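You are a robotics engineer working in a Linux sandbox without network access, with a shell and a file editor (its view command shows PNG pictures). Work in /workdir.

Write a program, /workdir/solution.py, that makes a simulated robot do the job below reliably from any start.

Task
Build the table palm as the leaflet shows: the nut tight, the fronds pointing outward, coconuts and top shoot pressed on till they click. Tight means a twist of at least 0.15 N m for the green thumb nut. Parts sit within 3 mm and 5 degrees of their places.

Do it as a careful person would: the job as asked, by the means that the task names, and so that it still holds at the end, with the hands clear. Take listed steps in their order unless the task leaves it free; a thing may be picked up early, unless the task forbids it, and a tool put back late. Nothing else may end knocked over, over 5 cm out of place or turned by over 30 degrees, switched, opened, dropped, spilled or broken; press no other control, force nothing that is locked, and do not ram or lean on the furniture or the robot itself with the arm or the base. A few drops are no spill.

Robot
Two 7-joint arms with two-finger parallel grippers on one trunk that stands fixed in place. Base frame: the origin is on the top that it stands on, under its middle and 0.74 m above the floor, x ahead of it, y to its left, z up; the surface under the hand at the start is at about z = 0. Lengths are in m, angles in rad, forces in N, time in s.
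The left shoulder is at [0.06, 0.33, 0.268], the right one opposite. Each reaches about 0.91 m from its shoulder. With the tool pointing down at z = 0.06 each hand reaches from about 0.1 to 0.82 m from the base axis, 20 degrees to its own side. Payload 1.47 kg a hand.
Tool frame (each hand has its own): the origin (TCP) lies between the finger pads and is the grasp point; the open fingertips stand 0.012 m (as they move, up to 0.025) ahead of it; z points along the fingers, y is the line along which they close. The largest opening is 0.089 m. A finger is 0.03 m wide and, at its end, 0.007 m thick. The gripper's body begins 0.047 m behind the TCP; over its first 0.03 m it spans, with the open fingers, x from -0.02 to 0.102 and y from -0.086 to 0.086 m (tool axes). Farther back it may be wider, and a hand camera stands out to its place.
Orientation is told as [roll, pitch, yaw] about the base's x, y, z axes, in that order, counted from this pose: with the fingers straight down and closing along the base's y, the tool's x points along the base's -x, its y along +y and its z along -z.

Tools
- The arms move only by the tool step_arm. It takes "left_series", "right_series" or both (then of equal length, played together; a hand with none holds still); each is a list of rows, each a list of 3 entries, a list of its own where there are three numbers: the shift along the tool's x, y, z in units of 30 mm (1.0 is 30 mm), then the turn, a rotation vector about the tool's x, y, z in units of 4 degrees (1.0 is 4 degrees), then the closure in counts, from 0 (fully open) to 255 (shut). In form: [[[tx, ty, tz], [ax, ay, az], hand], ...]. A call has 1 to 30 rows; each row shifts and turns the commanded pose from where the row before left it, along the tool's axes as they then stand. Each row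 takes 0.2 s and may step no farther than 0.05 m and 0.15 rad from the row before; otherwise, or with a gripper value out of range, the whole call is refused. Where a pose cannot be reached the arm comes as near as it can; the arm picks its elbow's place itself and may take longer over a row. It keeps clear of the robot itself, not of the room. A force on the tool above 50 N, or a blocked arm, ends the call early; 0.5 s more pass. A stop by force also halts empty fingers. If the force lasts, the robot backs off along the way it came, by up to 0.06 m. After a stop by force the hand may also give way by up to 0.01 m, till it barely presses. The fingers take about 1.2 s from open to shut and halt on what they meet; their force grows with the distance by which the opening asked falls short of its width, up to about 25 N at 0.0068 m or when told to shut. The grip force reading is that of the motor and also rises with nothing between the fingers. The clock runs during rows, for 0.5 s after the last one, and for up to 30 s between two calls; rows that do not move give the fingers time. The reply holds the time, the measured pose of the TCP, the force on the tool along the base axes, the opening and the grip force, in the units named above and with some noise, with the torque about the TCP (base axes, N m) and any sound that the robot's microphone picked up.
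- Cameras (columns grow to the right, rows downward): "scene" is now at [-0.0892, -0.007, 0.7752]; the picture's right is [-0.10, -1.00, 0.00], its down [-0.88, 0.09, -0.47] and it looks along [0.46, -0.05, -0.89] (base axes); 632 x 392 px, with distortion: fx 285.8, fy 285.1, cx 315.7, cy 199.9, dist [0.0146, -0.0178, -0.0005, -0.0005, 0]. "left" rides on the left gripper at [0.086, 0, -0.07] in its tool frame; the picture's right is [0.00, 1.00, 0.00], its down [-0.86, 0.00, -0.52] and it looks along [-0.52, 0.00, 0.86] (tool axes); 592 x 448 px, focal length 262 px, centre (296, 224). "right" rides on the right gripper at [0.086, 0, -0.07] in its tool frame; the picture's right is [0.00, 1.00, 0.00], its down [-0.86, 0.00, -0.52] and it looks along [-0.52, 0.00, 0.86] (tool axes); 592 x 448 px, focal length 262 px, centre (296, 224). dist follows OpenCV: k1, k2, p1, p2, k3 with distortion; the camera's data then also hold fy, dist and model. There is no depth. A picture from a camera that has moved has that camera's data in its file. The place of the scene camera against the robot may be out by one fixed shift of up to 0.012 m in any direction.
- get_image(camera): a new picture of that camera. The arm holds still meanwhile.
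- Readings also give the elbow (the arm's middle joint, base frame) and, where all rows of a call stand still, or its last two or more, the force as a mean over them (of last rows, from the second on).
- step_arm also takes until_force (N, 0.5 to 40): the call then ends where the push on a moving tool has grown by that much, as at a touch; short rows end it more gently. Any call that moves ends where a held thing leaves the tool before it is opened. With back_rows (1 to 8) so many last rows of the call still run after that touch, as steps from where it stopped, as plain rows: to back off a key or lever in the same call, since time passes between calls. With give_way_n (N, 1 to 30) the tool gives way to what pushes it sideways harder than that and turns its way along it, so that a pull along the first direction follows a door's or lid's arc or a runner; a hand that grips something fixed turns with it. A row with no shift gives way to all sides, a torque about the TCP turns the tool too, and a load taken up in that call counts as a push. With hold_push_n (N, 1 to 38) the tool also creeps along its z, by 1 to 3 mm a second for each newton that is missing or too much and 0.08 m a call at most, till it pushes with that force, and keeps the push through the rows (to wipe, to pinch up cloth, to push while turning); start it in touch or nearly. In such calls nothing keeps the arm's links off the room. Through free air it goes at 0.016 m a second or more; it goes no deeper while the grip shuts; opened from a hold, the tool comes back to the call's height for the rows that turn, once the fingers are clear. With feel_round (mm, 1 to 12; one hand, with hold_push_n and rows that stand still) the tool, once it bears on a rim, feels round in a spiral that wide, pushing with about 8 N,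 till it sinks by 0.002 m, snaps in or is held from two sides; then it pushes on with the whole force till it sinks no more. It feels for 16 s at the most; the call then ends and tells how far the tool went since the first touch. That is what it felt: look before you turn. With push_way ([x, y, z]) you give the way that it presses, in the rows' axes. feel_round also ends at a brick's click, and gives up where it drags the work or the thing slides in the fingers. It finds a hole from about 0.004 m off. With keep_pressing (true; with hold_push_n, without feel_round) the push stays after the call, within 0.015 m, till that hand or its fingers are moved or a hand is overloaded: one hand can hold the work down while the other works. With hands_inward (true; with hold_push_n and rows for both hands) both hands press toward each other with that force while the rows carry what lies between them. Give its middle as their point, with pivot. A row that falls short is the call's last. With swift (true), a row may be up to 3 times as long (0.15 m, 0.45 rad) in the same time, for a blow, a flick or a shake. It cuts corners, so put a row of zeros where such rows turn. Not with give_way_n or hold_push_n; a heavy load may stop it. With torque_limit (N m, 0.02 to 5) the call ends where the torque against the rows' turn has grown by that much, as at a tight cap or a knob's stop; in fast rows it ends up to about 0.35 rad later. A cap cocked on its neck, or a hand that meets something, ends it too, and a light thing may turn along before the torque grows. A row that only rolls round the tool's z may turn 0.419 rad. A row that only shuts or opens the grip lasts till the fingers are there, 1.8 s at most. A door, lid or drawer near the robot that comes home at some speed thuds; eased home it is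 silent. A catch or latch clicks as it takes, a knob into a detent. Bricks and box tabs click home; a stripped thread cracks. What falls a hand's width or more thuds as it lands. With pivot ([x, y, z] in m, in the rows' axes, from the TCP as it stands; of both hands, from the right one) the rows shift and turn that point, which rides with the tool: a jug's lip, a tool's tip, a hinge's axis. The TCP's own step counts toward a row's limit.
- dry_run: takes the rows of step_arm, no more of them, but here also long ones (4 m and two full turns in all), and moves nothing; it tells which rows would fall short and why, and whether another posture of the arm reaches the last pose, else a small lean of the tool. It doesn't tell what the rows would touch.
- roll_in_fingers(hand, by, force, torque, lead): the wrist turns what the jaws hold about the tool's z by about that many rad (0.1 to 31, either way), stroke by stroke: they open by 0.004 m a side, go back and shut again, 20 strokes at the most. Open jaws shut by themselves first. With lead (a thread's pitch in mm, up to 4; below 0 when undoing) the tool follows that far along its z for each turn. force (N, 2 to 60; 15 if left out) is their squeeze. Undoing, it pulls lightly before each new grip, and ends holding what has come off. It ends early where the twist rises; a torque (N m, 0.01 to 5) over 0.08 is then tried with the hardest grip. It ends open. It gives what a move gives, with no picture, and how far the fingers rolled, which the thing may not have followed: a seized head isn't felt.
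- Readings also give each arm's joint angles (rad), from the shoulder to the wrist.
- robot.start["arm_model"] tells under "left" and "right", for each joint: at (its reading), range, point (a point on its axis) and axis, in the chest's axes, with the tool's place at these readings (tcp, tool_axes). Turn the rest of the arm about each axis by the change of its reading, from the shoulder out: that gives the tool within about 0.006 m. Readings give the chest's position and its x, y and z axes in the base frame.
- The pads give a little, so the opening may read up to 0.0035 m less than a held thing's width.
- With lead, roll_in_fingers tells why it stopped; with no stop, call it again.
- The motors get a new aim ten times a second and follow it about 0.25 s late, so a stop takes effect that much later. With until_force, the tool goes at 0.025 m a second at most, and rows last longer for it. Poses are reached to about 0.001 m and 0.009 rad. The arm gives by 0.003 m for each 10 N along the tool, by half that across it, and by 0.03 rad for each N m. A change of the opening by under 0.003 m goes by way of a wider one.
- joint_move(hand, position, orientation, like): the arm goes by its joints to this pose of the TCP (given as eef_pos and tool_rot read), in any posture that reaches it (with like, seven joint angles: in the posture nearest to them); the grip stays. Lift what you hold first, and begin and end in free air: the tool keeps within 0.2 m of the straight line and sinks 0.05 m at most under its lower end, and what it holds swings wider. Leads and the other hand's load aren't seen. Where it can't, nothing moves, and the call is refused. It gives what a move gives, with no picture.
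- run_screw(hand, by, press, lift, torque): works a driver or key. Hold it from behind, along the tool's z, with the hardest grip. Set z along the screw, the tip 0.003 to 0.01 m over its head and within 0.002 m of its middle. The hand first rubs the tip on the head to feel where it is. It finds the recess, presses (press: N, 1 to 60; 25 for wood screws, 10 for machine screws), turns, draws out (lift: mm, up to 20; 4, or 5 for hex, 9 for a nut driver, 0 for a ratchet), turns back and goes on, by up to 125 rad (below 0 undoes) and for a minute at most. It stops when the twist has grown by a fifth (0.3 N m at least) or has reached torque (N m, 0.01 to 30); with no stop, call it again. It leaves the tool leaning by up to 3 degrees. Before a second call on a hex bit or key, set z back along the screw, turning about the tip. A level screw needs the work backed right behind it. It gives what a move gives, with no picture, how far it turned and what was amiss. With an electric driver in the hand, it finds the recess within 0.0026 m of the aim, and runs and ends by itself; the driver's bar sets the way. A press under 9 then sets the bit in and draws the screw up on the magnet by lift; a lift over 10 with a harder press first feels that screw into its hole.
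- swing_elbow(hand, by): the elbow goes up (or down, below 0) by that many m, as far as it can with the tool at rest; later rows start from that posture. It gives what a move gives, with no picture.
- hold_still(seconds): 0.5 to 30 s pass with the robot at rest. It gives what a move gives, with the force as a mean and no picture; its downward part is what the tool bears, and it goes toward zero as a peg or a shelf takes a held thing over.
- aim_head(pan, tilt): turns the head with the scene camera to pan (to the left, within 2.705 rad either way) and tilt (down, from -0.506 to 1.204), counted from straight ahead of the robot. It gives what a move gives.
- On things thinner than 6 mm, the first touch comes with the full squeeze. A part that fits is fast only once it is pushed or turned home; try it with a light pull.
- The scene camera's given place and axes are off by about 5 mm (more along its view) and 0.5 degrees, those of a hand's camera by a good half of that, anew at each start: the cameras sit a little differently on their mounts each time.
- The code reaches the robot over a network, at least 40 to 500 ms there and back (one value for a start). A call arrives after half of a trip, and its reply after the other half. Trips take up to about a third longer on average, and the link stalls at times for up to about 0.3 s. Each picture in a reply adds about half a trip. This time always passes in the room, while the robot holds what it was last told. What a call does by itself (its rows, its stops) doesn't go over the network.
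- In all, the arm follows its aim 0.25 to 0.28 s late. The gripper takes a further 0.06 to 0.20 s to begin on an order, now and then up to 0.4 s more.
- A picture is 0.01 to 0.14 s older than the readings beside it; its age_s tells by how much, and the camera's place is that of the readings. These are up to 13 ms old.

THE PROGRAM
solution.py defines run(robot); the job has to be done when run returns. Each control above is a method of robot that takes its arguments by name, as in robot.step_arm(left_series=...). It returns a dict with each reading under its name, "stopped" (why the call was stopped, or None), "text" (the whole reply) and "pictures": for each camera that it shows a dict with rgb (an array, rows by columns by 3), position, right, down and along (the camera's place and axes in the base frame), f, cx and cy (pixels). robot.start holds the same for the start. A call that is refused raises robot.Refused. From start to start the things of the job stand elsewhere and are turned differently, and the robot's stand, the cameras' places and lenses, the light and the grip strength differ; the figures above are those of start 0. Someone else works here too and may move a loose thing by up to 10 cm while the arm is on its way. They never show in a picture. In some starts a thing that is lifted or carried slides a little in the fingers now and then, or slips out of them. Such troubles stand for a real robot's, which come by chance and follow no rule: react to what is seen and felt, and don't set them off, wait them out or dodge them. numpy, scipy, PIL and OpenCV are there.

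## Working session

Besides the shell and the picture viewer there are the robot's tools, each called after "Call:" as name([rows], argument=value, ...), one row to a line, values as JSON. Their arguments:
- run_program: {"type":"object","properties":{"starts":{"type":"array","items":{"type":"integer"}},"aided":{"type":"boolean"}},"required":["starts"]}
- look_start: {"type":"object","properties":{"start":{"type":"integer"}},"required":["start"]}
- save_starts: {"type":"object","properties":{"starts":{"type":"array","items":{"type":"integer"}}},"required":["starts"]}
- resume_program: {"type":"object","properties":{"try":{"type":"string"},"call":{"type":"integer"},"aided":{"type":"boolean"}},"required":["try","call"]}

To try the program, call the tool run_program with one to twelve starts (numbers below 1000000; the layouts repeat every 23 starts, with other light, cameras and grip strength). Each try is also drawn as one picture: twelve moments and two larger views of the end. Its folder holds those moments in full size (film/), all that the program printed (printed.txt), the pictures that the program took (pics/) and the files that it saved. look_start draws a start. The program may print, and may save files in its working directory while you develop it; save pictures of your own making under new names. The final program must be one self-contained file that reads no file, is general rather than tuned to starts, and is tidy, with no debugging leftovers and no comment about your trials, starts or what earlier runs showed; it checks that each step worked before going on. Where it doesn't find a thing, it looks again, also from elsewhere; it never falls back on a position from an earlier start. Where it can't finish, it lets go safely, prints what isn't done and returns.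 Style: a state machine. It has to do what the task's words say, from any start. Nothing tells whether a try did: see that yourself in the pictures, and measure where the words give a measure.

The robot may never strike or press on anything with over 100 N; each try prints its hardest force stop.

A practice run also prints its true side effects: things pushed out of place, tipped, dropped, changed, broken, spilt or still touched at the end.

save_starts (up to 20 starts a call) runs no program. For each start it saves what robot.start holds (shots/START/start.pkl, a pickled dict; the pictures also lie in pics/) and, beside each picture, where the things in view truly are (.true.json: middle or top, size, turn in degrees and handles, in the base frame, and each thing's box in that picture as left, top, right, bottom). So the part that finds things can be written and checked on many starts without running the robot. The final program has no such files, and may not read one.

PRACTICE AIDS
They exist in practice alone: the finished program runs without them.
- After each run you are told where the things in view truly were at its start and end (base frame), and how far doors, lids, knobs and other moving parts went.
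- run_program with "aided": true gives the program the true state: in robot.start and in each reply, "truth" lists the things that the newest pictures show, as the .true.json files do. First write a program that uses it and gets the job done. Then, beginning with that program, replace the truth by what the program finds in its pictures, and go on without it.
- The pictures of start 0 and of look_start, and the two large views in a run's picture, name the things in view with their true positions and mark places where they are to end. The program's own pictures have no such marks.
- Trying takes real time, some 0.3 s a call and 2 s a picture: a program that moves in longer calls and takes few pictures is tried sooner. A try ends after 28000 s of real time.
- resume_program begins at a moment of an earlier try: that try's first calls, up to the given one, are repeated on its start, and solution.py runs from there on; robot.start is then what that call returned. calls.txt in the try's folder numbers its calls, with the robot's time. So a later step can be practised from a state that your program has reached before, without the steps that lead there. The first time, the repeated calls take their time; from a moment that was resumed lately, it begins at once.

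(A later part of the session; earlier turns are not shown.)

```bash
cd /workdir/dev/src && wc -l * && cat m_job.py
```

```text
   118 a_geometry.py
   206 b_arm.py
   185 c_view.py
    72 d_hand.py
   199 e_fit.py
    62 f_parts.py
   145 g_terrain.py
   194 h_table.py
   150 i_find.py
   379 j_plan.py
    59 k_hold.py
    68 l_palm.py
   491 m_job.py
  2328 total


# ---------------------------------------------------------------- the job

PATIENCE = 24
HOVER, FAR_OFF = 10 * MM, 0.12


class Job:
    """The state machine: each state is a method that gives the next one."""

    def __init__(self, robot):
        self.robot = robot
        self.arms = [Arm(robot, side) for side in ("left", "right")]
        self.table = Table(self.arms)
        self.leads, self.clues, self.surveys = [], [], 0
        self.part, self.seats, self.views, self.step = None, [], [], None
        self.arm = self.hold = None
        self.most_built = self.fruitless = 0
        self.tight, self.troubles = False, []

    def run(self):
        state = self.wake
        state = dev_restore(self) or state  #D
        while state:
            try:
                dev_state(self, state)  #D
                state = state()
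            except Exception as trouble:
                dev_trouble(self, trouble)  #D
                self.troubles.append(f"{state.__name__}: {trouble}")
                self.fruitless += 1
                state = self.recover if self.fruitless < PATIENCE + 6 else None
        self.report()

    def report(self):
        undone = {shape.name: count - len(self.table.those("built", shape)) for shape, count in KIT.items()}
        undone = [f"{count} {name} not built in" for name, count in undone.items() if count]
        undone += ["nut not tight"] * (not self.tight)
        print(f"Not done: {', '.join(undone)}. Troubles: {self.troubles[-3:]}" if undone else "The palm is built.")

    # ---- getting about

    def use(self, arm):
        """Makes this arm the working one and parks the other."""
        if self.arm not in (None, arm):
            self.travel(self.arm, parking_pose(self.arm))
        self.arm = arm

    def travel(self, arm, goal):
        laden = self.hold and arm is self.arm
        load = carry(inverse(self.hold.pose), skin(self.part.shape.solids, 0.01)) if laden else None
        path = self.table.route(arm, goal, self.table.relief(), load)
        if path is None:
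            raise Setback("no way there")
        if spoilt(arm.play(path, settle=2)):
            raise Setback("stopped on the way")

    def nearest_arm(self, place):
        return min(self.arms, key=lambda arm: abs(norm(place[:2] - arm.shoulder[:2]) - 0.42) - 0.1 * (arm is self.arm))

    def pictures(self, target, radius, count, arm=None, apart=60 * DEG):
        """Close pictures of a thing from different sides, by the other arm if this one can't take them."""
        arm, views = arm or self.nearest_arm(target), []
        for hand in (arm, self.table.other(arm)):
            if len(views) < count:
                self.use(hand)
                looks = self.table.views_of(hand, target, radius, 0.11 + 0.6 * radius, apart)
                views += itertools.islice(looks, count - len(views))
        return views

    # ---- finding things

    def wake(self):
        """Raises both hands and learns how their cameras sit."""
        before = {arm: View(self.robot.start["pictures"][arm.side], arm) for arm in self.arms}
        play_together({arm: straight(arm.aim, frame([*arm.aim[:2, 3], SURVEY_HEIGHT], arm.aim[:3, :3]))
                       for arm in self.arms}, 2)
        for arm in self.arms:
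            calibrate(arm, [before[arm], arm.look()])
        return self.survey

    def survey(self):
        """Scans the whole table for the parts that are lacking."""
        if self.arm:
            self.travel(self.arm, parking_pose(self.arm))
        scans, unmapped = survey(self.arms, SURVEYS[self.surveys % len(SURVEYS)]), not self.table.parts
        self.surveys += 1
        play_together({arm: arm.arc(parking_pose(arm)) for arm in self.arms})
        if unmapped:
            self.table.map_clutter(scans)
        self.leads += find_parts(scans, self.table.lacking(), self.table.parts, self.table.relief())
        self.follow_leads()
        if unmapped:
            self.table.map_clutter(scans)
        return self.choose

    def follow_leads(self):
        for part in best_of(self.leads, self.table.lacking(), self.table.parts):
            log("found", part.shape.name, round(part.score, 2), (part.middle * 1000).round(), "tilt %.0f" % (angle_between(part.pose[:3, 2], UP) / DEG))  #D
            self.leads.remove(part)
            self.table.admit(part)

    def seek(self):
        """Scans the table round the place where a part was last known to be."""
        place, lacking, scans, finds = self.clues.pop(), self.table.lacking(), [], []
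        self.use(self.nearest_arm(place))
        for scan in itertools.islice(self.table.scans_of(self.arm, place), 3):
            scans.append(scan)
            finds = find_parts(scans, lacking, self.table.parts, self.table.relief())
            if sum(part.score > SURE for part in finds) >= sum(lacking.values()):
                break
        self.leads += finds
        return self.choose

    def miss(self, part, place):
        """A part is not where it should be: either it has moved, or it never was one."""
        if part.confirmed or part.score > SURE:
            self.table.parts.remove(part)
            self.clues.append(place)
        else:
            part.state = "stranger"

    def locate_base(self):
        base = self.table.those("loose", BASE)[0]
        views = self.pictures(carry(base.pose, (0, 0, ROD_TOP - 0.04)), 0.05, 4, apart=100 * DEG)
        base.pose = refine(BASE, shift(*base.pose[:2, 3]), views, ON_TABLE, (8, 5, 3, 2, 1.5)) if views else base.pose
        dev_show("base", views, base); log("base", base.pose[:2, 3], merit(BASE, base.pose, views))  #D
        if views and merit(BASE, base.pose, views) > PRESENT:
            base.state = "built"
        else:
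            self.miss(base, base.middle)
        return self.choose

    # ---- deciding

    def choose(self):
        """Picks the part that is next, or one that has to be moved out of the way first."""
        shape, self.step = shape_due(self.table), None
        built = len(self.table.those("built"))
        self.fruitless = 0 if built > self.most_built else self.fruitless + 1
        self.most_built = max(built, self.most_built)
        if built > DEV_LIMIT: return self.finish  #D
        if shape is None:
            return self.inspect
        if self.fruitless > PATIENCE:
            return self.finish
        if self.clues:
            return self.seek
        self.follow_leads()
        loose = self.table.those("loose", shape)
        if not loose:
            return self.survey
        if shape is BASE:
            return self.locate_base
        seats = free_seats(self.table, shape)
        covered = [covered_by(self.table, seat) if shape is FROND else set() for seat in seats]
        options = []
        for part in loose:
            harmless = [seat for seat, parts in zip(seats, covered) if parts <= {part}]
            step = harmless and Planner(self.table, part, harmless).first_step()
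            if step:
                options.append((step.cost + 0.5 * (step.arm is not self.arm) - self.urgency(part, step), part, harmless, step))
        if options:
            _, self.part, self.seats, self.step = min(options, key=first)
        else:
            self.part, self.seats = self.stumbling_block(loose, seats, set().union(*covered))
        return self.locate

    def urgency(self, part, step):
        """Parts that lie near the palm or need several holds go first, while there is most room."""
        distance = norm(part.middle[:2] - self.table.those("built", BASE)[0].middle[:2])
        return 6 * max(1 - distance / 0.25, 0) + 5 * (step.length - 2)

    def stumbling_block(self, loose, seats, covered):
        """With no plan for any part that is due: the part to turn to instead, and its seats (none: move it away)."""
        for part in loose:
            if not part.confirmed:
                return part, seats
        neighbours = [other for other in self.table.those("loose") for part in loose
                      if 0 < norm(other.middle - part.middle) < other.shape.radius + part.shape.radius + 0.05]
        for part in [*covered, *neighbours]:
            if Planner(self.table, part).first_step():
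                return part, []
        return loose[self.fruitless % len(loose)], seats

    # ---- taking a part

    def locate(self):
        part = self.part
        self.views = self.pictures(part.middle, part.shape.radius, 2, self.step and self.step.arm)
        score, pose = sighted_near(part, self.views) if self.views else (0, None)
        log("locate %.2f survey %.2f" % (score, part.score))  #D
        dev_show("locate %.2f" % score, self.views, Part(part.shape, part.pose if pose is None else pose))  #D
        if score < (LIKELY if part.confirmed or part.score > SURE else 0.32):
            self.miss(part, part.middle)
            return self.choose
        part.pose, part.confirmed = settled(part.shape, pose, self.views), True
        return self.plan

    def plan(self):
        self.step = Planner(self.table, self.part, self.seats).first_step()
        if self.step is None:
            raise Setback(f"no way to take the {self.part.shape.name}")
        return self.take

    def take(self):
        part, step, arm = self.part, self.step, self.step.arm
        dev_step(self)  #D
        righting = inverse(part.pose) @ step.pose
        self.use(arm)
        arm.set_gap(step.hold.opening)
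        self.travel(arm, shift(*step.way_out) @ step.tool)
        if norm(step.way_out) > 1.3 * STAND_OFF:
            arm.glide(shift(*STAND_OFF * unit(step.way_out)) @ step.tool, 0.01, settle=2, until_force=5)
        view = arm.look()
        log("hover %.2f" % merit(part.shape, part.pose, [view])); before = part.pose  #D
        if merit(part.shape, part.pose, [view]) < PRESENT:
            dev_show("gone", [view], part)  #D
            arm.glide(shift(*step.way_out) @ step.tool)
            part.failures.append(step)
            return self.locate
        part.pose = settled(part.shape, part.pose, self.views + [view, view])
        dev_show("hover", [view], part); log("  refit", (difference(part.pose, before) * np.repeat([1000, 1 / DEG], 3)).round(1))  #D
        step.pose = part.pose @ righting
        self.grasp(step)
        part.state, self.hold = "held", step.hold
        watch_hold(part.shape, self.hold, arm.look())
        if spoilt(arm.move_by(step.way_out)):
            raise Setback("the part did not come up")
        return self.proceed

    def grasp(self, step):
        """Closes in on the part and grips it; draws back if that fails."""
        arm, hold = step.arm, step.hold
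        if arm.close_in(step.tool):
            arm.set_gap(SHUT)
            arm.play([arm.aim], settle=0)
            log("gap %.1f of %.1f" % (arm.gap * 1000, hold.width * 1000), (difference(arm.pose, step.tool) * 1000).round(1))  #D
            if hold.agrees_with(arm.gap):
                offset = carry(inverse(arm.pose) @ step.pose, hold.centre) - carry(inverse(hold.pose), hold.centre)
                hold.pose = hold.pose @ shift(*-offset * (1, 0, 1))
                return
            dev_show("bad grip", [arm.look()], Part(self.part.shape, step.pose))  #D
            arm.set_gap(hold.opening)
        arm.glide(shift(*step.way_out) @ step.tool, 0.01)
        raise Setback("the grip failed")

    def proceed(self):
        """Decides where the held part goes next."""
        self.step = None
        if self.hold.failures < 2 and self.fruitless <= PATIENCE:
            self.step = Planner(self.table, self.part, self.seats).next_step(self.arm, self.hold)
        self.step = self.step or Planner(self.table, self.part).put_down(self.arm, self.hold)
        if self.step is None:
            return self.lower
        dev_step(self)  #D
        return {"mount": self.bring, "put down": self.put_down, "hand over": self.hand_over}[self.step.kind]

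    def look_at_hold(self):
        if not self.hold.agrees_with(self.arm.gap):
            raise Setback("the part has left the fingers")
        view = self.arm.look()
        watch_hold(self.part.shape, self.hold, view)
        self.part.pose = self.arm.pose @ inverse(self.hold.pose)
        return view

    def let_go(self, state, pose):
        """Opens the fingers and draws them up, off the part."""
        arm, width = self.arm, max(self.arm.gap, self.hold.width)
        arm.set_gap(min(width + NARROW, OPEN))
        self.part.state, self.part.pose, self.hold = state, pose, None
        arm.move_by(0.012 * way_up(arm.aim), 4 * MM, settle=0)
        arm.move_by(0.028 * way_up(arm.aim), settle=2)

    # ---- changing the hold

    def put_down(self):
        self.travel(self.arm, shift(z=0.025) @ self.step.tool)
        self.look_at_hold()
        if self.arm.close_in(shift(z=2 * MM) @ self.step.tool, 3):
            self.arm.move_by(-5 * MM * UP, 1 * MM, until_force=2)
        if self.height() > 8 * MM:
            raise Setback("something is in the way")
        self.let_go("loose", self.step.pose)
        return self.choose

    def lower(self):
        """With no plan for the held part: sets it down on whatever is under it."""
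        self.arm.move_by(-self.arm.aim[2, 3] * UP, 5 * MM, until_force=3)
        self.let_go("loose", self.arm.pose @ inverse(self.hold.pose))
        return self.choose

    def hand_over(self):
        part, step, giver, taker = self.part, self.step, self.arm, self.step.arm
        self.travel(giver, step.pose @ self.hold.pose)
        self.look_at_hold()
        giver.close_in(step.pose @ self.hold.pose)
        taker.set_gap(step.hold.opening)
        in_the_way = [carry(giver.pose, solid) for solid in hand_solids(giver.gap)]
        try:
            self.travel(taker, step.tool @ shift(z=-FAR_OFF))
            views = [taker.look().without(in_the_way)]
            if spoilt(taker.glide(step.tool @ shift(z=-STAND_OFF), 0.01, settle=2, until_force=5)):
                raise Setback("the hands can't meet")
            views.append(taker.look().without(in_the_way))
            expected = giver.pose @ inverse(self.hold.pose)
            step.pose = refine(part.shape, expected, views, (0.002,) * 3 + (0.04,) * 3, (8, 5, 3, 2, 1.5))
            dev_show("meet", views, Part(part.shape, step.pose)); log("meet %.2f" % merit(part.shape, step.pose, views), (difference(step.pose, expected) * np.repeat([1000, 1 / DEG], 3)).round(1))  #D
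            self.grasp(step)
        except Setback:
            if norm(taker.aim[:3, 3] - step.tool[:3, 3]) < 0.7 * FAR_OFF:
                taker.glide(step.tool @ shift(z=-FAR_OFF))
            self.travel(taker, parking_pose(taker))
            raise
        giver.set_gap(min(self.hold.width + WIDE, OPEN))
        self.arm, self.hold = taker, step.hold
        giver.move_by(-STAND_OFF * giver.aim[:3, 2])
        giver.move_by((STAND_OFF - FAR_OFF) * giver.aim[:3, 2], 0.03)
        self.travel(giver, parking_pose(giver))
        self.look_at_hold()
        return self.proceed

    # ---- building a part in

    def height(self):
        """How far the held part is over the place that it goes to."""
        return (self.arm.pose @ inverse(self.hold.pose))[2, 3] - self.step.pose[2, 3]

    def sink_to(self, height, step, force, **options):
        reply = self.arm.move_by((height - self.height()) * UP, step, until_force=force, **options)
        log("  sunk", (difference(self.arm.pose @ inverse(self.hold.pose), self.step.pose) * 1000).round(1))  #D
        if not self.hold.agrees_with(self.arm.gap):
            raise Setback("the part has left the fingers")
        return reply

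    def clicked(self):
        sounds = [word for word in self.arm.heard if word in ("snap", "click", "pop")]
        return bool(sounds) and sounds[-1] != "pop"

    def bring(self):
        """Carries the part over its seat."""
        entry = entry_height(self.part.shape, self.step.pose)
        self.travel(self.arm, shift(z=entry + HOVER) @ self.step.tool)
        view = self.look_at_hold()
        dev_target(self, view)  #D
        self.arm.heard = []
        if not self.arm.close_in(shift(z=entry + 3 * MM) @ self.step.tool):
            return self.back_out
        return self.enter

    def enter(self):
        """Gets the part onto the rod or into its hole."""
        shape, arm = self.part.shape, self.arm
        entry = entry_height(shape, self.step.pose)
        inside = entry - (2 * MM if shape is NUT else min(5 * MM, entry / 2))
        log("over seat", (difference(arm.pose @ inverse(self.hold.pose), self.step.pose) * 1000).round(1))  #D
        self.sink_to(max(entry - 0.012, -3 * MM), 1.5 * MM, 4)
        if self.height() > inside:
            down = (arm.aim[:3, :3].T @ -UP).tolist()
            arm.play([arm.aim] * 3, settle=0, hold_push_n=10, feel_round=4, push_way=down)
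        if self.height() > inside:
            return self.back_out
        return self.screw if shape is NUT else self.seat

    def seat(self):
        """Slides the part down and pushes it home."""
        shape = self.part.shape
        for _ in range(3):
            if self.height() > 9 * MM:
                self.sink_to(6 * MM, 5 * MM, 12, settle=0)
        for force in (4, 10):
            if self.height() > 1.2 * MM or (not self.clicked() if shape in CLICKING else force == 4):
                self.sink_to(-(2 + 0.4 * force) * MM, 1 * MM, force)
        if self.height() > 3.5 * MM:
            return self.back_out
        self.let_go("built", self.step.pose)
        return self.check

    def back_out(self):
        entry = entry_height(self.part.shape, self.step.pose)
        self.arm.move_by((entry + 2 * HOVER - self.height()) * UP, 5 * MM)
        raise Setback("the part did not go in")

    def screw(self):
        """Runs the nut down in strokes with a light grip, then tightens it slowly with the hardest."""
        arm, width = self.arm, self.hold.width
        least, most = twist_range(self.table, arm)
        self.step.kind, turned, resisting = "screw", 0.0, False
        while turned < 80 and self.hold.agrees_with(arm.gap):
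            twist = arm.twist
            angle = np.clip(twist - least, 0.3, 1.0 if resisting else 7.0)
            arm.move_by(-(LEAD * angle / (2 * np.pi) + 0.5 * MM) * UP, settle=0)
            reply = arm.roll(angle, 0.04 if resisting else 0.3, torque_limit=1.5 * TIGHT if resisting else 0.1)
            turned += max(twist - arm.twist, 1.0)
            log("  stroke %.2f turned %.1f height %.1f" % (angle, turned, self.height() * 1000))  #D
            if resisting and (reply["stopped"] or abs(reply[arm.side + "_moment"][2]) > 1.2 * TIGHT):
                self.tight = True
                self.let_go("built", self.step.pose)
                return self.check
            resisting = bool(reply["stopped"]) or (turned > 50 and not resisting)
            level = max(arm.pose[2, 3], self.step.tool[2, 3])
            arm.set_gap(width + NARROW)
            start = min(max(arm.twist, least + 1.0), most) if resisting else most
            arm.roll(arm.twist - start, 0.41, settle=2)
            arm.aim = arm.pose
            arm.close_in(tool_pose((*self.step.pose[:2, 3], level), tool_angles(arm.aim)[0]))
            arm.set_gap(SHUT if resisting else width - 4 * MM)
        raise Setback("the nut does not get tight")

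    # ---- checking

    def check(self):
        """Looks whether the part is in its seat, and how the collar and the crown are turned."""
        part, clicked = self.part, self.clicked()
        pose = sighting(part, [self.arm.look()]) if part.shape not in (COLLAR, CROWN) else None
        if not in_place(part, pose) and not self.verify(part):
            return self.choose
        if part.shape is NUT:
            self.verify(self.table.those("built", CROWN)[0])
        return self.press if part.shape in CLICKING and not clicked else self.choose

    def verify(self, part):
        """Takes a good look at a part that should be built in; if it isn't, it is loose again."""
        views = self.pictures(part.middle, part.shape.radius, 3, self.arm)
        pose = sighting(part, views) if views else part.pose
        if pose is None:
            self.miss(part, part.middle)
        elif not in_place(part, pose):
            part.state, part.pose = "loose", pose
        elif part.shape in (COLLAR, CROWN):
            part.pose = shift(*pose[:2, 3], part.pose[2, 3]) @ turn(z=heading(pose[:, 0]))
        return in_place(part, pose) and part.state == "built"

    def press(self):
        """Presses a part that has not clicked with the shut fingertips."""
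        arm, pose = pressing_pose(self.table, self.part)
        self.use(arm)
        arm.set_gap(SHUT)
        self.travel(arm, shift(z=0.02) @ pose)
        arm.heard = []
        arm.close_in(shift(z=4 * MM) @ pose)
        for force in (15, 30):
            if not self.clicked():
                arm.glide(shift(z=-(4 + 0.4 * force) * MM) @ pose, 1.5 * MM, until_force=force)
        arm.glide(shift(z=0.03) @ pose, 5 * MM, settle=2)
        if not self.clicked():
            self.part.state = "loose"
            raise Setback("no click")
        return self.choose

    def inspect(self):
        """Looks the finished palm over."""
        top = self.table.those("built", SHOOT)[0].middle
        views = self.pictures(top, 0.16, 3, self.arm, 110 * DEG)
        for part in self.table.those("built", FROND) + self.table.those("built", SHOOT):
            if views and not in_place(part, sighting(part, views)):
                self.verify(part)
        return self.choose if shape_due(self.table) else self.finish

    # ---- setbacks and the end

    def recover(self):
        """Goes on with the part if it is still held; otherwise looks for it."""
        part, step, self.step = self.part, self.step, None
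        if step:
            part.failures.append(step)
        if not self.hold:
            return self.choose
        arm = self.arm
        arm.play([arm.aim] * 2, settle=0)
        kind, place = step and step.kind, arm.pose[:3, 3]
        if self.hold.agrees_with(arm.gap) and kind != "screw":
            self.hold.failures += 1
            return self.proceed
        if kind in ("mount", "screw") and norm(place[:2] - step.tool[:2, 3]) < 0.01:
            self.let_go("built", step.pose)
            return self.check
        self.let_go("loose", part.pose)
        self.miss(part, place)
        return self.choose

    def finish(self):
        if self.arm:
            self.travel(self.arm, parking_pose(self.arm))
        return None


def run(robot):
    robot = Recorder(robot)  #D
    Job(robot).run()
```

```bash
cd /workdir/dev/src && cat a_geometry.py b_arm.py c_view.py d_hand.py
```

```text
"""Builds the table palm: rings, collar, coconuts, crown, nut, fronds and top shoot."""
import copy
import itertools
import re
from dataclasses import dataclass, field
from functools import cached_property, lru_cache

import cv2
import numpy as np
from scipy import ndimage
from scipy.spatial import ConvexHull
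from scipy.spatial.transform import Rotation

MM = 0.001
DEG = np.pi / 180
UP = np.array([0, 0, 1.0])
DOWNWARD = np.diag([-1.0, 1.0, -1.0])


class Setback(Exception):
    """A step did not work out; the state machine decides how to go on."""


# ---------------------------------------------------------------- geometry

def first(pair):
    return pair[0]


def frame(position=(0, 0, 0), axes=np.eye(3)):
    pose = np.eye(4)
    pose[:3, :3], pose[:3, 3] = axes, position
    return pose


def shift(x=0.0, y=0.0, z=0.0):
    return frame((x, y, z))


def turn(x=0.0, y=0.0, z=0.0):
    return frame(axes=Rotation.from_rotvec((x, y, z)).as_matrix())


def inverse(pose):
    return np.linalg.inv(pose)


def carry(pose, points):
    """Points of a frame (or of a stack of frames) in the frame above it."""
    moved = np.asarray(points, float) @ np.swapaxes(pose[..., :3, :3], -1, -2)
    return moved + (pose[..., None, :3, 3] if np.ndim(points) > 1 else pose[..., :3, 3])


def spin(axes):
    return Rotation.from_matrix(axes[..., :3, :3]).as_rotvec()


def difference(pose, origin):
    """Shift and turn, along the base's axes, that lead from origin to pose."""
    return np.r_[pose[:3, 3] - origin[:3, 3], spin(pose[:3, :3] @ origin[:3, :3].T)]


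def nudged(pose, change):
    return frame(pose[:3, 3] + change[:3], turn(*change[3:])[:3, :3] @ pose[:3, :3])


def norm(vectors):
    return np.linalg.norm(vectors, axis=-1)


def unit(vectors):
    return vectors / np.maximum(norm(vectors), 1e-12)[..., None]


def wrap(angle, period=2 * np.pi):
    return (angle + period / 2) % period - period / 2


def heading(vector):
    return np.arctan2(vector[..., 1], vector[..., 0])


def angle_between(a, b):
    return np.arccos(np.clip(np.sum(unit(np.asarray(a, float)) * unit(np.asarray(b, float)), axis=-1), -1, 1))


def tool_pose(position, yaw, tilt=0.0, roll=0.0):
    """Fingers down, the camera on the side `yaw`; a positive tilt raises the camera."""
    return shift(*position) @ turn(z=yaw + np.pi) @ turn(x=roll, y=tilt) @ frame(axes=DOWNWARD)


def tool_angles(pose):
    """The yaw, tilt and roll that tool_pose takes."""
    axes = pose[..., :3, :3] @ DOWNWARD
    yaw = np.arctan2(axes[..., 1, 0] - axes[..., 0, 1], axes[..., 0, 0] + axes[..., 1, 1])
    lean = spin(Rotation.from_rotvec(np.multiply.outer(-yaw, (0, 0, 1.0))).as_matrix() @ axes)
    return wrap(yaw - np.pi), lean[..., 1], lean[..., 0]


def straight(start, goal, step=0.03, swing=0.1):
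    """Poses on the straight way from start to goal, the start left out."""
    change = difference(goal, start)
    count = int(max(1, np.ceil(norm(change[:3]) / step - 1e-6), np.ceil(norm(change[3:]) / swing - 1e-6)))
    return [nudged(start, change * k / count) for k in range(1, count + 1)]


def circle(radius, z, corners=36, centre=(0, 0)):
    angles = np.arange(corners) * 2 * np.pi / corners
    return np.c_[centre[0] + radius * np.cos(angles), centre[1] + radius * np.sin(angles), np.full(corners, z)]


def lathe(*profile, corners=36):
    return np.vstack([circle(radius, z, corners) for radius, z in profile])


def grid(xs, ys, zs):
    return np.array(list(itertools.product(xs, ys, zs)), float)


# ---------------------------------------------------------------- arms

OPEN, SHUT = 0.0885, 0.0
ROWS_PER_CALL = 30


def fingertip(gap):
    """How far the fingertips stand ahead of the TCP at this opening."""
    return np.interp(gap, [0, .008, .019, .037, .054, .072, .0885],
                     [.0238, .0243, .0244, .0236, .0214, .0175, .0113])


class Arm:
    """One arm: its kinematics, the pose it was last told, and its moves."""

    def __init__(self, robot, side):
        self.robot, self.side, self.readings = robot, side, robot.start
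        model = robot.start["arm_model"][side]
        chest = frame(robot.start["chest position"], np.transpose(robot.start["chest axes"]))
        self.rest = np.array(model["at"])
        self.limits = np.array(model["range"])
        self.axes = unit(np.array(model["axis"]) @ chest[:3, :3].T)
        self.pivots = carry(chest, model["point"])
        self.rest_pose = chest @ frame(model["tcp"], Rotation.from_matrix(np.transpose(model["tool_axes"])).as_matrix())
        self.shoulder = self.pivots[0]
        self.outward = np.sign(self.shoulder[1])
        self.bias = np.zeros(3)
        self.mount = np.eye(4)
        self.closure, self.heard = 0, []
        self.aim, self.aim_weight = self.pose, 1

    @property
    def pose(self):
        axes = Rotation.from_euler("xyz", self.readings[self.side + "_tool_rot"]).as_matrix()
        return frame(self.bias + self.readings[self.side + "_eef_pos"], axes @ DOWNWARD)

    @property
    def joints(self):
        return np.array(self.readings[self.side + "_joint angles"])

    @property
    def gap(self):
        return self.readings[self.side + "_finger_gap"]

    @property
    def force(self):
        return np.array(self.readings[self.side + "_ft_force"])

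    @property
    def twist(self):
        return self.polar(self.pose, self.joints[6])[3]

    def chain(self, joints):
        """Tool poses, joint axes and joint pivots for a stack of postures."""
        link = np.tile(np.eye(4), (len(joints), 1, 1))
        axes, pivots = [], []
        for axis, pivot, angles in zip(self.axes, self.pivots, (joints - self.rest).T):
            axes.append(link[:, :3, :3] @ axis)
            pivots.append(carry(link, pivot))
            hinge = np.tile(np.eye(4), (len(joints), 1, 1))
            hinge[:, :3, :3] = Rotation.from_rotvec(np.outer(angles, axis)).as_matrix()
            hinge[:, :3, 3] = pivot - hinge[:, :3, :3] @ pivot
            link = link @ hinge
        return link @ self.rest_pose, np.stack(axes, 1), np.stack(pivots, 1)

    def postures(self, poses):
        """Joint angles for a stack of tool poses, and each one's room to the arm's limits (below 0: out of reach)."""
        wrists = poses[:, :3, 3] - 0.15 * poses[:, :3, 2] - self.shoulder
        bearing = heading(wrists)
        twist = wrap(tool_angles(poses)[0] - bearing)
        lean = np.arcsin(np.clip(np.sum(poses[:, :2, 2] * unit(wrists[:, :2]), axis=1), -1, 1))
        zero = np.zeros(len(poses))
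        lift = np.interp(norm(wrists[:, :2]), [0.2, 0.45, 0.72], [-0.5, 0.2, 0.9])
        bend = np.interp(norm(wrists[:, :2]), [0.2, 0.45, 0.72], [2.9, 2.2, 1.0])
        joints = np.c_[-self.outward * bearing, lift, zero, bend, zero, np.pi - lift - bend - lean,
                       self.outward * twist]
        free = [0, 1, 3, 4, 5, 6]
        for _ in range(14):
            reached, axes, pivots = self.chain(joints)
            error = np.c_[poses[:, :3, 3] - reached[:, :3, 3],
                          0.3 * spin(poses[:, :3, :3] @ np.swapaxes(reached[:, :3, :3], 1, 2))]
            levers = np.concatenate([np.cross(axes, reached[:, None, :3, 3] - pivots), 0.3 * axes], 2)[:, free]
            normal = levers @ np.swapaxes(levers, 1, 2) + 1e-4 * np.eye(6)
            step = np.linalg.solve(normal, levers @ error[..., None])[..., 0]
            joints[:, free] += step / np.maximum(1, np.abs(step).max(1) / 0.5)[:, None]
        room = np.minimum(joints - self.limits[:, 0], self.limits[:, 1] - joints)
        room[:, 3] = np.minimum(room[:, 3], joints[:, 3] - 0.45)
        room[:, 6] -= 0.1
        return joints, np.where(norm(error) < 1 * MM, room.min(1), -1.0)

    def polar(self, pose, wound=None):
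        """Radius, bearing and height about the shoulder, the hand's twist against that bearing, tilt and roll."""
        offset = pose[:3, 3] - self.shoulder
        yaw, tilt, roll = tool_angles(pose)
        twist = yaw - heading(offset)
        near = 0.0 if wound is None else self.outward * wound
        return np.array([norm(offset[:2]), heading(offset), pose[2, 3], near + wrap(twist - near), tilt, roll])

    def from_polar(self, radius, bearing, height, twist=0.0, tilt=0.0, roll=0.0):
        x, y = self.shoulder[:2] + radius * np.array([np.cos(bearing), np.sin(bearing)])
        return tool_pose((x, y, height), bearing + twist, tilt, roll)

    def sweep(self, stations):
        """Poses that lead round the shoulder from one polar station through the others."""
        poses = []
        for start, end in zip(stations, stations[1:]):
            change = end - start
            length = norm(np.array([change[0], change[1] * max(start[0], end[0]), change[2]]))
            turning = max(abs(change[1] + change[3]), abs(change[3]), abs(change[1])) + norm(change[4:])
            count = int(max(1, np.ceil(length / 0.034), np.ceil(turning / 0.135)))
            poses += [self.from_polar(*(start + change * k / count)) for k in range(1, count + 1)]
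        return poses

    def arc(self, goal):
        """Poses that lead to goal without winding the wrist past its ends."""
        return self.sweep([self.polar(self.aim, self.joints[6]), self.polar(goal)])

    def rows(self, poses, start=None):
        rows, before = [], self.aim if start is None else start
        for pose in poses:
            step = inverse(before) @ pose
            rows.append([(step[:3, 3] / 0.03).tolist(), (spin(step) / (4 * DEG)).tolist(), self.closure])
            before = pose
        return rows

    def reaches(self, poses):
        """Whether the robot itself says that it can follow these poses."""
        stride = int(np.ceil(len(poses) / ROWS_PER_CALL))
        reply = self.robot.dry_run(**{self.side + "_series": self.rows(poses[::-1][::stride][::-1])})
        return not reply.get(self.side + " hand would fall short")

    def note(self, reply, aim=None):
        """Takes a reply in; without `aim` the commanded pose is unknown and is taken from the readings."""
        self.readings = reply
        self.heard += re.findall(r"\w+", " ".join(re.findall(r"heard:(.*)", reply["text"])))
        if aim is None:
            self.aim, self.aim_weight = self.pose, 1
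        else:
            self.aim = aim
        return reply

    def play(self, poses, settle=1, **options):
        """Follows the poses, a row each; gives the last reply."""
        poses = list(poses) + [poses[-1]] * settle
        for begin in range(0, len(poses), ROWS_PER_CALL):
            part = poses[begin:begin + ROWS_PER_CALL]
            reply = self.robot.step_arm(**{self.side + "_series": self.rows(part)}, **options)
            if spoilt(reply) or "hold_push_n" in options or "give_way_n" in options:
                return self.note(reply)
            self.note(reply, part[-1])
        if settle > 1 and norm(self.force) < 2.5:
            self.aim_weight = min(self.aim_weight + 1, 8)
            self.aim = nudged(self.aim, difference(self.pose, self.aim) / self.aim_weight)
        return reply

    def glide(self, goal, step=0.03, **options):
        return self.play(straight(self.aim, goal, step), **options)

    def close_in(self, goal, force=5):
        """Goes straight to goal, the last bit from where the tool is measured to be. False if it meets something."""
        way = self.aim[:3, 3] - goal[:3, 3]
        for pose in (shift(*unit(way) * min(norm(way), 4 * MM)) @ goal, goal):
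            reply = self.glide(pose, 5 * MM, settle=2, until_force=force)
            if spoilt(reply):
                return False
            self.aim = self.pose
        return True

    def move_by(self, way, step=0.01, **options):
        return self.glide(shift(*way) @ self.aim, step, **options)

    def roll(self, angle, rate, **options):
        """Turns the tool about its own z by `rate` a row."""
        count = max(1, int(np.ceil(abs(angle) / rate)))
        return self.play([self.aim @ turn(z=angle * k / count) for k in range(1, count + 1)], **options)

    def set_gap(self, gap):
        self.closure = 255 if gap <= SHUT else int(np.clip(round((0.0905 - gap) / 0.000358), 0, 255))
        return self.play([self.aim], settle=0)

    def look(self):
        view = View(self.robot.get_image(camera=self.side)["pictures"][self.side], self)
        correction = 0.6 * np.clip(view.tool[:3, 3] - self.pose[:3, 3], -1.5 * MM, 1.5 * MM)
        self.bias, self.aim = self.bias + correction, shift(*correction) @ self.aim
        return view


def spoilt(reply):
    """Whether a move was stopped or fell short."""
    return bool(reply["stopped"]) or "out of reach" in reply["text"]


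def play_together(paths, settle=1):
    """Moves both arms at once, each along its own poses."""
    length = max(len(poses) for poses in paths.values()) + settle
    paths = {arm: list(poses) + [poses[-1]] * (length - len(poses)) for arm, poses in paths.items()}
    for begin in range(0, length, ROWS_PER_CALL):
        parts = {arm: poses[begin:begin + ROWS_PER_CALL] for arm, poses in paths.items()}
        reply = next(iter(paths)).robot.step_arm(**{arm.side + "_series": arm.rows(parts[arm]) for arm in paths})
        for arm in paths:
            arm.note(reply, None if spoilt(reply) else parts[arm][-1])
        if spoilt(reply):
            return False
    return True


# ---------------------------------------------------------------- pictures

LENS = shift(0.086, 0, -0.07) @ turn(y=-31.14 * DEG) @ turn(z=90 * DEG)


def camera_frame(picture):
    axes = np.array([picture["right"], picture["down"], picture["along"]], float).T
    return frame(picture["position"], Rotation.from_matrix(axes).as_matrix())


def hue(colours):
    """Red and blue against green, on a log scale: a colour without its brightness."""
    logs = np.log(np.maximum(colours, 0) + 4)
    return logs[..., [0, 2]] - logs[..., 1:2]


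def sample(image, pixels):
    pixels = np.asarray(pixels, np.float32)
    flat = pixels.reshape(-1, 2)
    padded = np.pad(flat, ((0, 256 - len(flat) % 256), (0, 0))).reshape(-1, 256, 2)
    values = cv2.remap(image, padded, None, cv2.INTER_LINEAR).reshape((-1,) + image.shape[2:])
    return values[:len(flat)].reshape(pixels.shape[:-1] + image.shape[2:])


class View:
    """A picture from a hand's camera."""

    def __init__(self, picture, arm):
        self.arm, self.gap = arm, arm.gap
        self.rgb = np.ascontiguousarray(picture["rgb"])
        self.size = np.array(self.rgb.shape[1::-1])
        self.focal = picture["f"]
        self.centre = np.array([picture["cx"], picture["cy"]]) - 0.5
        self.told = camera_frame(picture)
        self.tool = self.told @ inverse(LENS)
        self.liked = None, None

    @cached_property
    def halved(self):
        half = object.__new__(View)
        half.arm, half.gap, half.told, half.tool, half.liked = self.arm, self.gap, self.told, self.tool, (None, None)
        half.size, half.focal, half.centre = self.size // 2, self.focal / 2, (self.centre - 0.5) / 2
        half.rgb = cv2.resize(self.rgb, tuple(half.size), interpolation=cv2.INTER_AREA)
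        half.free = cv2.erode(self.free, np.ones((2, 2)))[1::2, 1::2]
        return half

    def without(self, solids):
        """The same picture, with these solids left out like the hand."""
        other, covered = copy.copy(self), np.zeros_like(self.free)
        for solid in solids:
            if self.local(solid)[:, 2].min() > 0.01:
                self.paint(covered, solid, 1)
        other.__dict__.pop("halved", None)
        other.free = self.free * (1 - cv2.dilate(covered, np.ones((7, 7))))
        return other

    def coarse(self, place):
        """The picture at a size that gives about a millimetre a pixel at this place."""
        return self.halved if norm(self.eye - place) < 0.21 else self

    @cached_property
    def colour(self):
        return cv2.GaussianBlur(self.rgb.astype(np.float32), (0, 0), 0.6)

    @cached_property
    def free(self):
        """The pixels that the hand does not hide."""
        free = np.zeros(self.rgb.shape[:2], np.uint8)
        free[3:-3, 3:-3] = 1
        for solid in hand_solids(self.gap)[:5]:
            self.paint(free, carry(self.tool, solid), 0)
        return cv2.erode(free, np.ones((3, 3)))

    @cached_property
    def edges(self):
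        """How clear an edge (0 to 255) lies at each pixel, across each of eight directions."""
        across, down = (cv2.Sobel(self.colour, -1, *order, scale=1 / 8) for order in ((1, 0), (0, 1)))
        xx, xy, yy = (cv2.transform(a * b, np.ones((1, 3))) for a, b in ((across, across), (across, down), (down, down)))
        total = np.sqrt(xx + yy)
        directions = np.arange(8) * np.pi / 8
        along = [np.cos(a) ** 2 * xx + np.sin(2 * a) * xy + np.sin(a) ** 2 * yy for a in directions]
        slopes = [np.maximum(total * (np.maximum(square, 0) / (xx + yy + 1e-6)) ** 2 - 1, 0) for square in along]
        return np.array([255 * slope / (slope + 4) for slope in slopes], np.uint8)

    @cached_property
    def sparkle(self):
        """How much whiter each pixel is than those round it."""
        pale = self.rgb.min(2).astype(np.float32)
        return cv2.GaussianBlur(pale, (0, 0), 1.2) - cv2.GaussianBlur(pale, (0, 0), 2.4)

    @cached_property
    def white_spots(self):
        """Pixel positions of small bright dots."""
        pale, peak = self.rgb.min(2).astype(np.float32), self.sparkle
        rows, columns = np.nonzero((peak == cv2.dilate(peak, np.ones((3, 3)))) & (peak > 3) & (self.free > 0))
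        spots = []
        for index, (dy, dx) in ((columns, (0, 1)), (rows, (1, 0))):
            before, here, after = (peak[rows + k * dy, columns + k * dx] for k in (-1, 0, 1))
            spots.append(index + (after - before) / (2 * (2 * here - before - after) + 1e-6))
        spots = np.column_stack(spots)
        if not len(spots):
            return spots
        round_about = sample(pale, spots[:, None] + circle(4.0, 0, 12)[:, :2])
        centre = sample(pale, spots)
        return spots[np.sort(round_about)[:, -2] < centre - 0.5 * (centre - np.median(round_about, 1))]

    def likeness(self, shape):
        if self.liked[0] is not shape:
            self.liked = shape, np.uint8(255 * np.sqrt(shape.likeness(hue(self.colour))))
        return self.liked[1]

    def shows(self, pixels):
        return sample(self.free, pixels) > 0

    @property
    def pose(self):
        return self.told @ self.arm.mount

    @property
    def eye(self):
        return self.pose[:3, 3]

    def local(self, points):
        pose = self.pose
        return (np.asarray(points) - pose[:3, 3]) @ pose[:3, :3]

    def project(self, points):
        local = self.local(points)
        return local[..., :2] / np.maximum(local[..., 2:], 1e-3) * self.focal + self.centre

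    def rays(self, pixels):
        flat = (np.asarray(pixels, float) - self.centre) / self.focal
        return np.concatenate([flat, np.ones(flat.shape[:-1] + (1,))], -1) @ self.pose[:3, :3].T

    def on_level(self, pixels, z):
        rays = self.rays(pixels)
        return self.eye + rays * ((z - self.eye[2]) / np.minimum(rays[..., 2], -1e-3))[..., None]

    def paint(self, image, points, value):
        """Fills the outline of a convex solid."""
        outline = cv2.convexHull(np.clip(self.project(points) * 16, -1e6, 1e6).astype(np.int32))
        cv2.fillConvexPoly(image, outline, value, shift=4)

    def level_map(self, z):
        """The matrix that takes (x, y, 1) on the level z to pixels."""
        lens = np.array([[self.focal, 0, self.centre[0]], [0, self.focal, self.centre[1]], [0, 0, 1]])
        seen = inverse(self.pose)[:3]
        return lens @ np.c_[seen[:, :2], seen[:, 2] * z + seen[:, 3]]


def surface_points(views):
    """Points on the things in three pictures taken side by side, by sweeping a level through the room."""
    main, others = views[0], views[1:]
    size, above = tuple(main.size), main.eye[2]
    baseline = max(norm(view.eye - main.eye) for view in others)
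    levels = [-0.04]
    while levels[-1] < above - 0.11:
        depth = above - levels[-1]
        levels.append(levels[-1] + depth ** 2 / main.focal / baseline * (0.8 + 4 * max(levels[-1], 0) / above))
    levels = np.r_[np.linspace(-0.9, -0.6, 4), levels]
    detail = [view.colour - cv2.GaussianBlur(view.colour, (0, 0), 2.5) for view in views]
    detail = [image * cv2.erode(view.free, np.ones((9, 9)))[..., None] for image, view in zip(detail, views)]
    costs = np.empty((len(levels), size[1], size[0]), np.float32)
    add_up = np.ones((1, 3), np.float32)
    strength = cv2.blur(cv2.transform(np.abs(detail[0]), add_up), (7, 7))
    for cost, z in zip(costs, levels):
        misfits = []
        for view, image in zip(others, detail[1:]):
            warp = view.level_map(z) @ np.linalg.inv(main.level_map(z))
            moved = cv2.warpPerspective(image, warp, size, flags=cv2.INTER_LINEAR | cv2.WARP_INVERSE_MAP)
            misfits.append(cv2.blur(cv2.transform(cv2.absdiff(moved, detail[0]), add_up), (7, 7)))
        cost[:] = (misfits[0] + misfits[1] + np.maximum(*misfits)) / 3
    best = np.clip(costs.argmin(0), 1, len(levels) - 2)
    before, least, after = (np.take_along_axis(costs, (best + k)[None], 0)[0] for k in (-1, 0, 1))
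    fine = best + np.clip((before - after) / (2 * np.maximum(before, after) - 2 * least + 1e-6), -0.5, 0.5)
    for k in range(-2, 3):
        np.put_along_axis(costs, np.clip(best + k, 0, len(levels) - 1)[None], np.inf, 0)
    sure = (least < 0.72 * costs.min(0)) & (least < 0.7 * strength) & (best > 4) & (main.free > 0)
    sure &= np.abs(cv2.medianBlur(fine.astype(np.float32), 5) - fine) < 1
    patches, _ = ndimage.label(sure & (ndimage.maximum_filter(best * sure, 3) - best <= 2))
    sure = (np.bincount(patches.ravel())[patches] > 40 + 7000 * np.maximum(levels[best], 0) ** 2) & (patches > 0)
    rows, columns = np.nonzero(sure)
    return main.on_level(np.c_[columns, rows], np.interp(fine[sure], np.arange(len(levels)), levels))


# ---------------------------------------------------------------- the hand's own shape

@lru_cache(maxsize=500)
def hand_solids(gap):
    """Corners of convex pieces that make up the hand, in the tool's frame."""
    tip, half = fingertip(gap), gap / 2
    solids = []
    for side in (1, -1):
        finger = np.vstack([grid((-.016, .016), (half + .0016, half + .007), (tip - .0013, tip - .038)),
                            grid((-.0145, .0145), (half,), (tip, tip - .036)),
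                            grid((-.008, .008), (half + .012,), (tip - .015, tip - .04))])
        link = np.vstack([grid((-.012, .012), (half + .004, half + .017), (tip - .038,)),
                          grid((-.015, .015), (max(half - .006, 0), half + .038), (tip - .064,)),
                          grid((-.019, .019), (0, .055 + .7 * half), (-.068,)),
                          grid((-.022, .022), (0, .052), (-.1,))])
        solids += [finger * (1, side, 1), link * (1, side, 1)]
    body = np.vstack([grid((-.021, .029), (-.049, .049), (-.045,)), grid((-.028, .033), (-.05, .05), (-.09,)),
                      grid((-.036, .036), (-.053, .053), (-.17,))])
    back = grid((-.054, -.03), (-.017, .017), (-.08, -.117))
    camera, bracket = (np.array([(x, y, z) for x, z in profile for y in (-width, width)]) for width, profile in (
        (.022, ((.112, -.086), (.097, -.062), (.068, -.077), (.085, -.101))),
        (.012, ((.085, -.099), (.076, -.083), (.033, -.106), (.033, -.123)))))
    wrist = lathe((.045, -.17), (.045, -.3), corners=8)
    return solids + [body, back, camera, bracket, wrist]


def finger_shape(gap):
    """The two pads and the plates that bear them, as the hand's camera sees them."""
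    tip, half = fingertip(gap), gap / 2
    rounding = circle(2.5 * MM, 0, 12)[:, :2]
    pad = [(x + dx, y, tip + z + dz) for x, y, z in grid((-.012, .012), (half, half + .002), (-.0025, -.032))
           for dx, dz in rounding]
    plate = grid((-.0159, .0159), (half + .0016, half + .0069), (tip - .0013, tip - .036))
    return Shape("fingers", [np.array(solid) * (1, side, 1) for solid in (pad, plate) for side in (1, -1)])


def calibrate(arm, views):
    """Finds how the camera really sits on the hand, from pictures of the open fingers."""
    fingers, tip = finger_shape(np.mean([view.gap for view in views])), fingertip(OPEN)
    placed, best = np.eye(4), -1.0
    for depth in np.arange(-20, 21, 2.5) * MM:
        trial = shift(*(LENS[:3, 2] * depth))
        evidence = []
        for view in views:
            points, normals, _ = fingers.outline(view, view.tool @ trial)
            pixels = view.project(carry(view.tool @ trial, points))
            dark = np.uint8(255 * np.clip((110 - view.colour.max(2)) / 40, 0, 1))
            ends = points[:, 2] > tip - np.where(points[:, 0] > 0, 0.012, 0.03)
            evidence.append(edge_evidence(view, dark, pixels[ends], normals[ends], 36))
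        evidence = np.mean(evidence, 0)
        if evidence.max() > best:
            best, offset = evidence.max(), np.unravel_index(evidence.argmax(), evidence.shape)[::-1]
            distance = views[0].local(carry(views[0].tool @ trial, (0, 0, tip - 0.008)))[2]
            placed = shift(*(LENS[:3, :2] @ (np.array(offset) - 36) * distance / views[0].focal)) @ trial
    start, change = placed @ shift(z=tip), np.zeros(6)
    for reach in (4, 3, 2, 1.5):
        found = []
        for view in views:
            match = matches(fingers, view.tool @ nudged(start, change) @ shift(z=-tip), view, reach,
                            np.ones_like(view.rgb[..., 0]))
            match[3] *= match[0][:, 2] > tip - np.where(match[0][:, 0] > 0, 0.012, 0.03)
            found.append(match)

        def residuals(values):
            trial = nudged(start, values) @ shift(z=-tip)
            return np.concatenate([misfit(view, view.tool @ trial, match) for view, match in zip(views, found)])

        change = solve(residuals, change, np.array([.005] * 3 + [.002, .002, .002]), reach / 5)
    arm.mount = inverse(LENS) @ inverse(nudged(start, change) @ shift(z=-tip)) @ LENS
    return best
```

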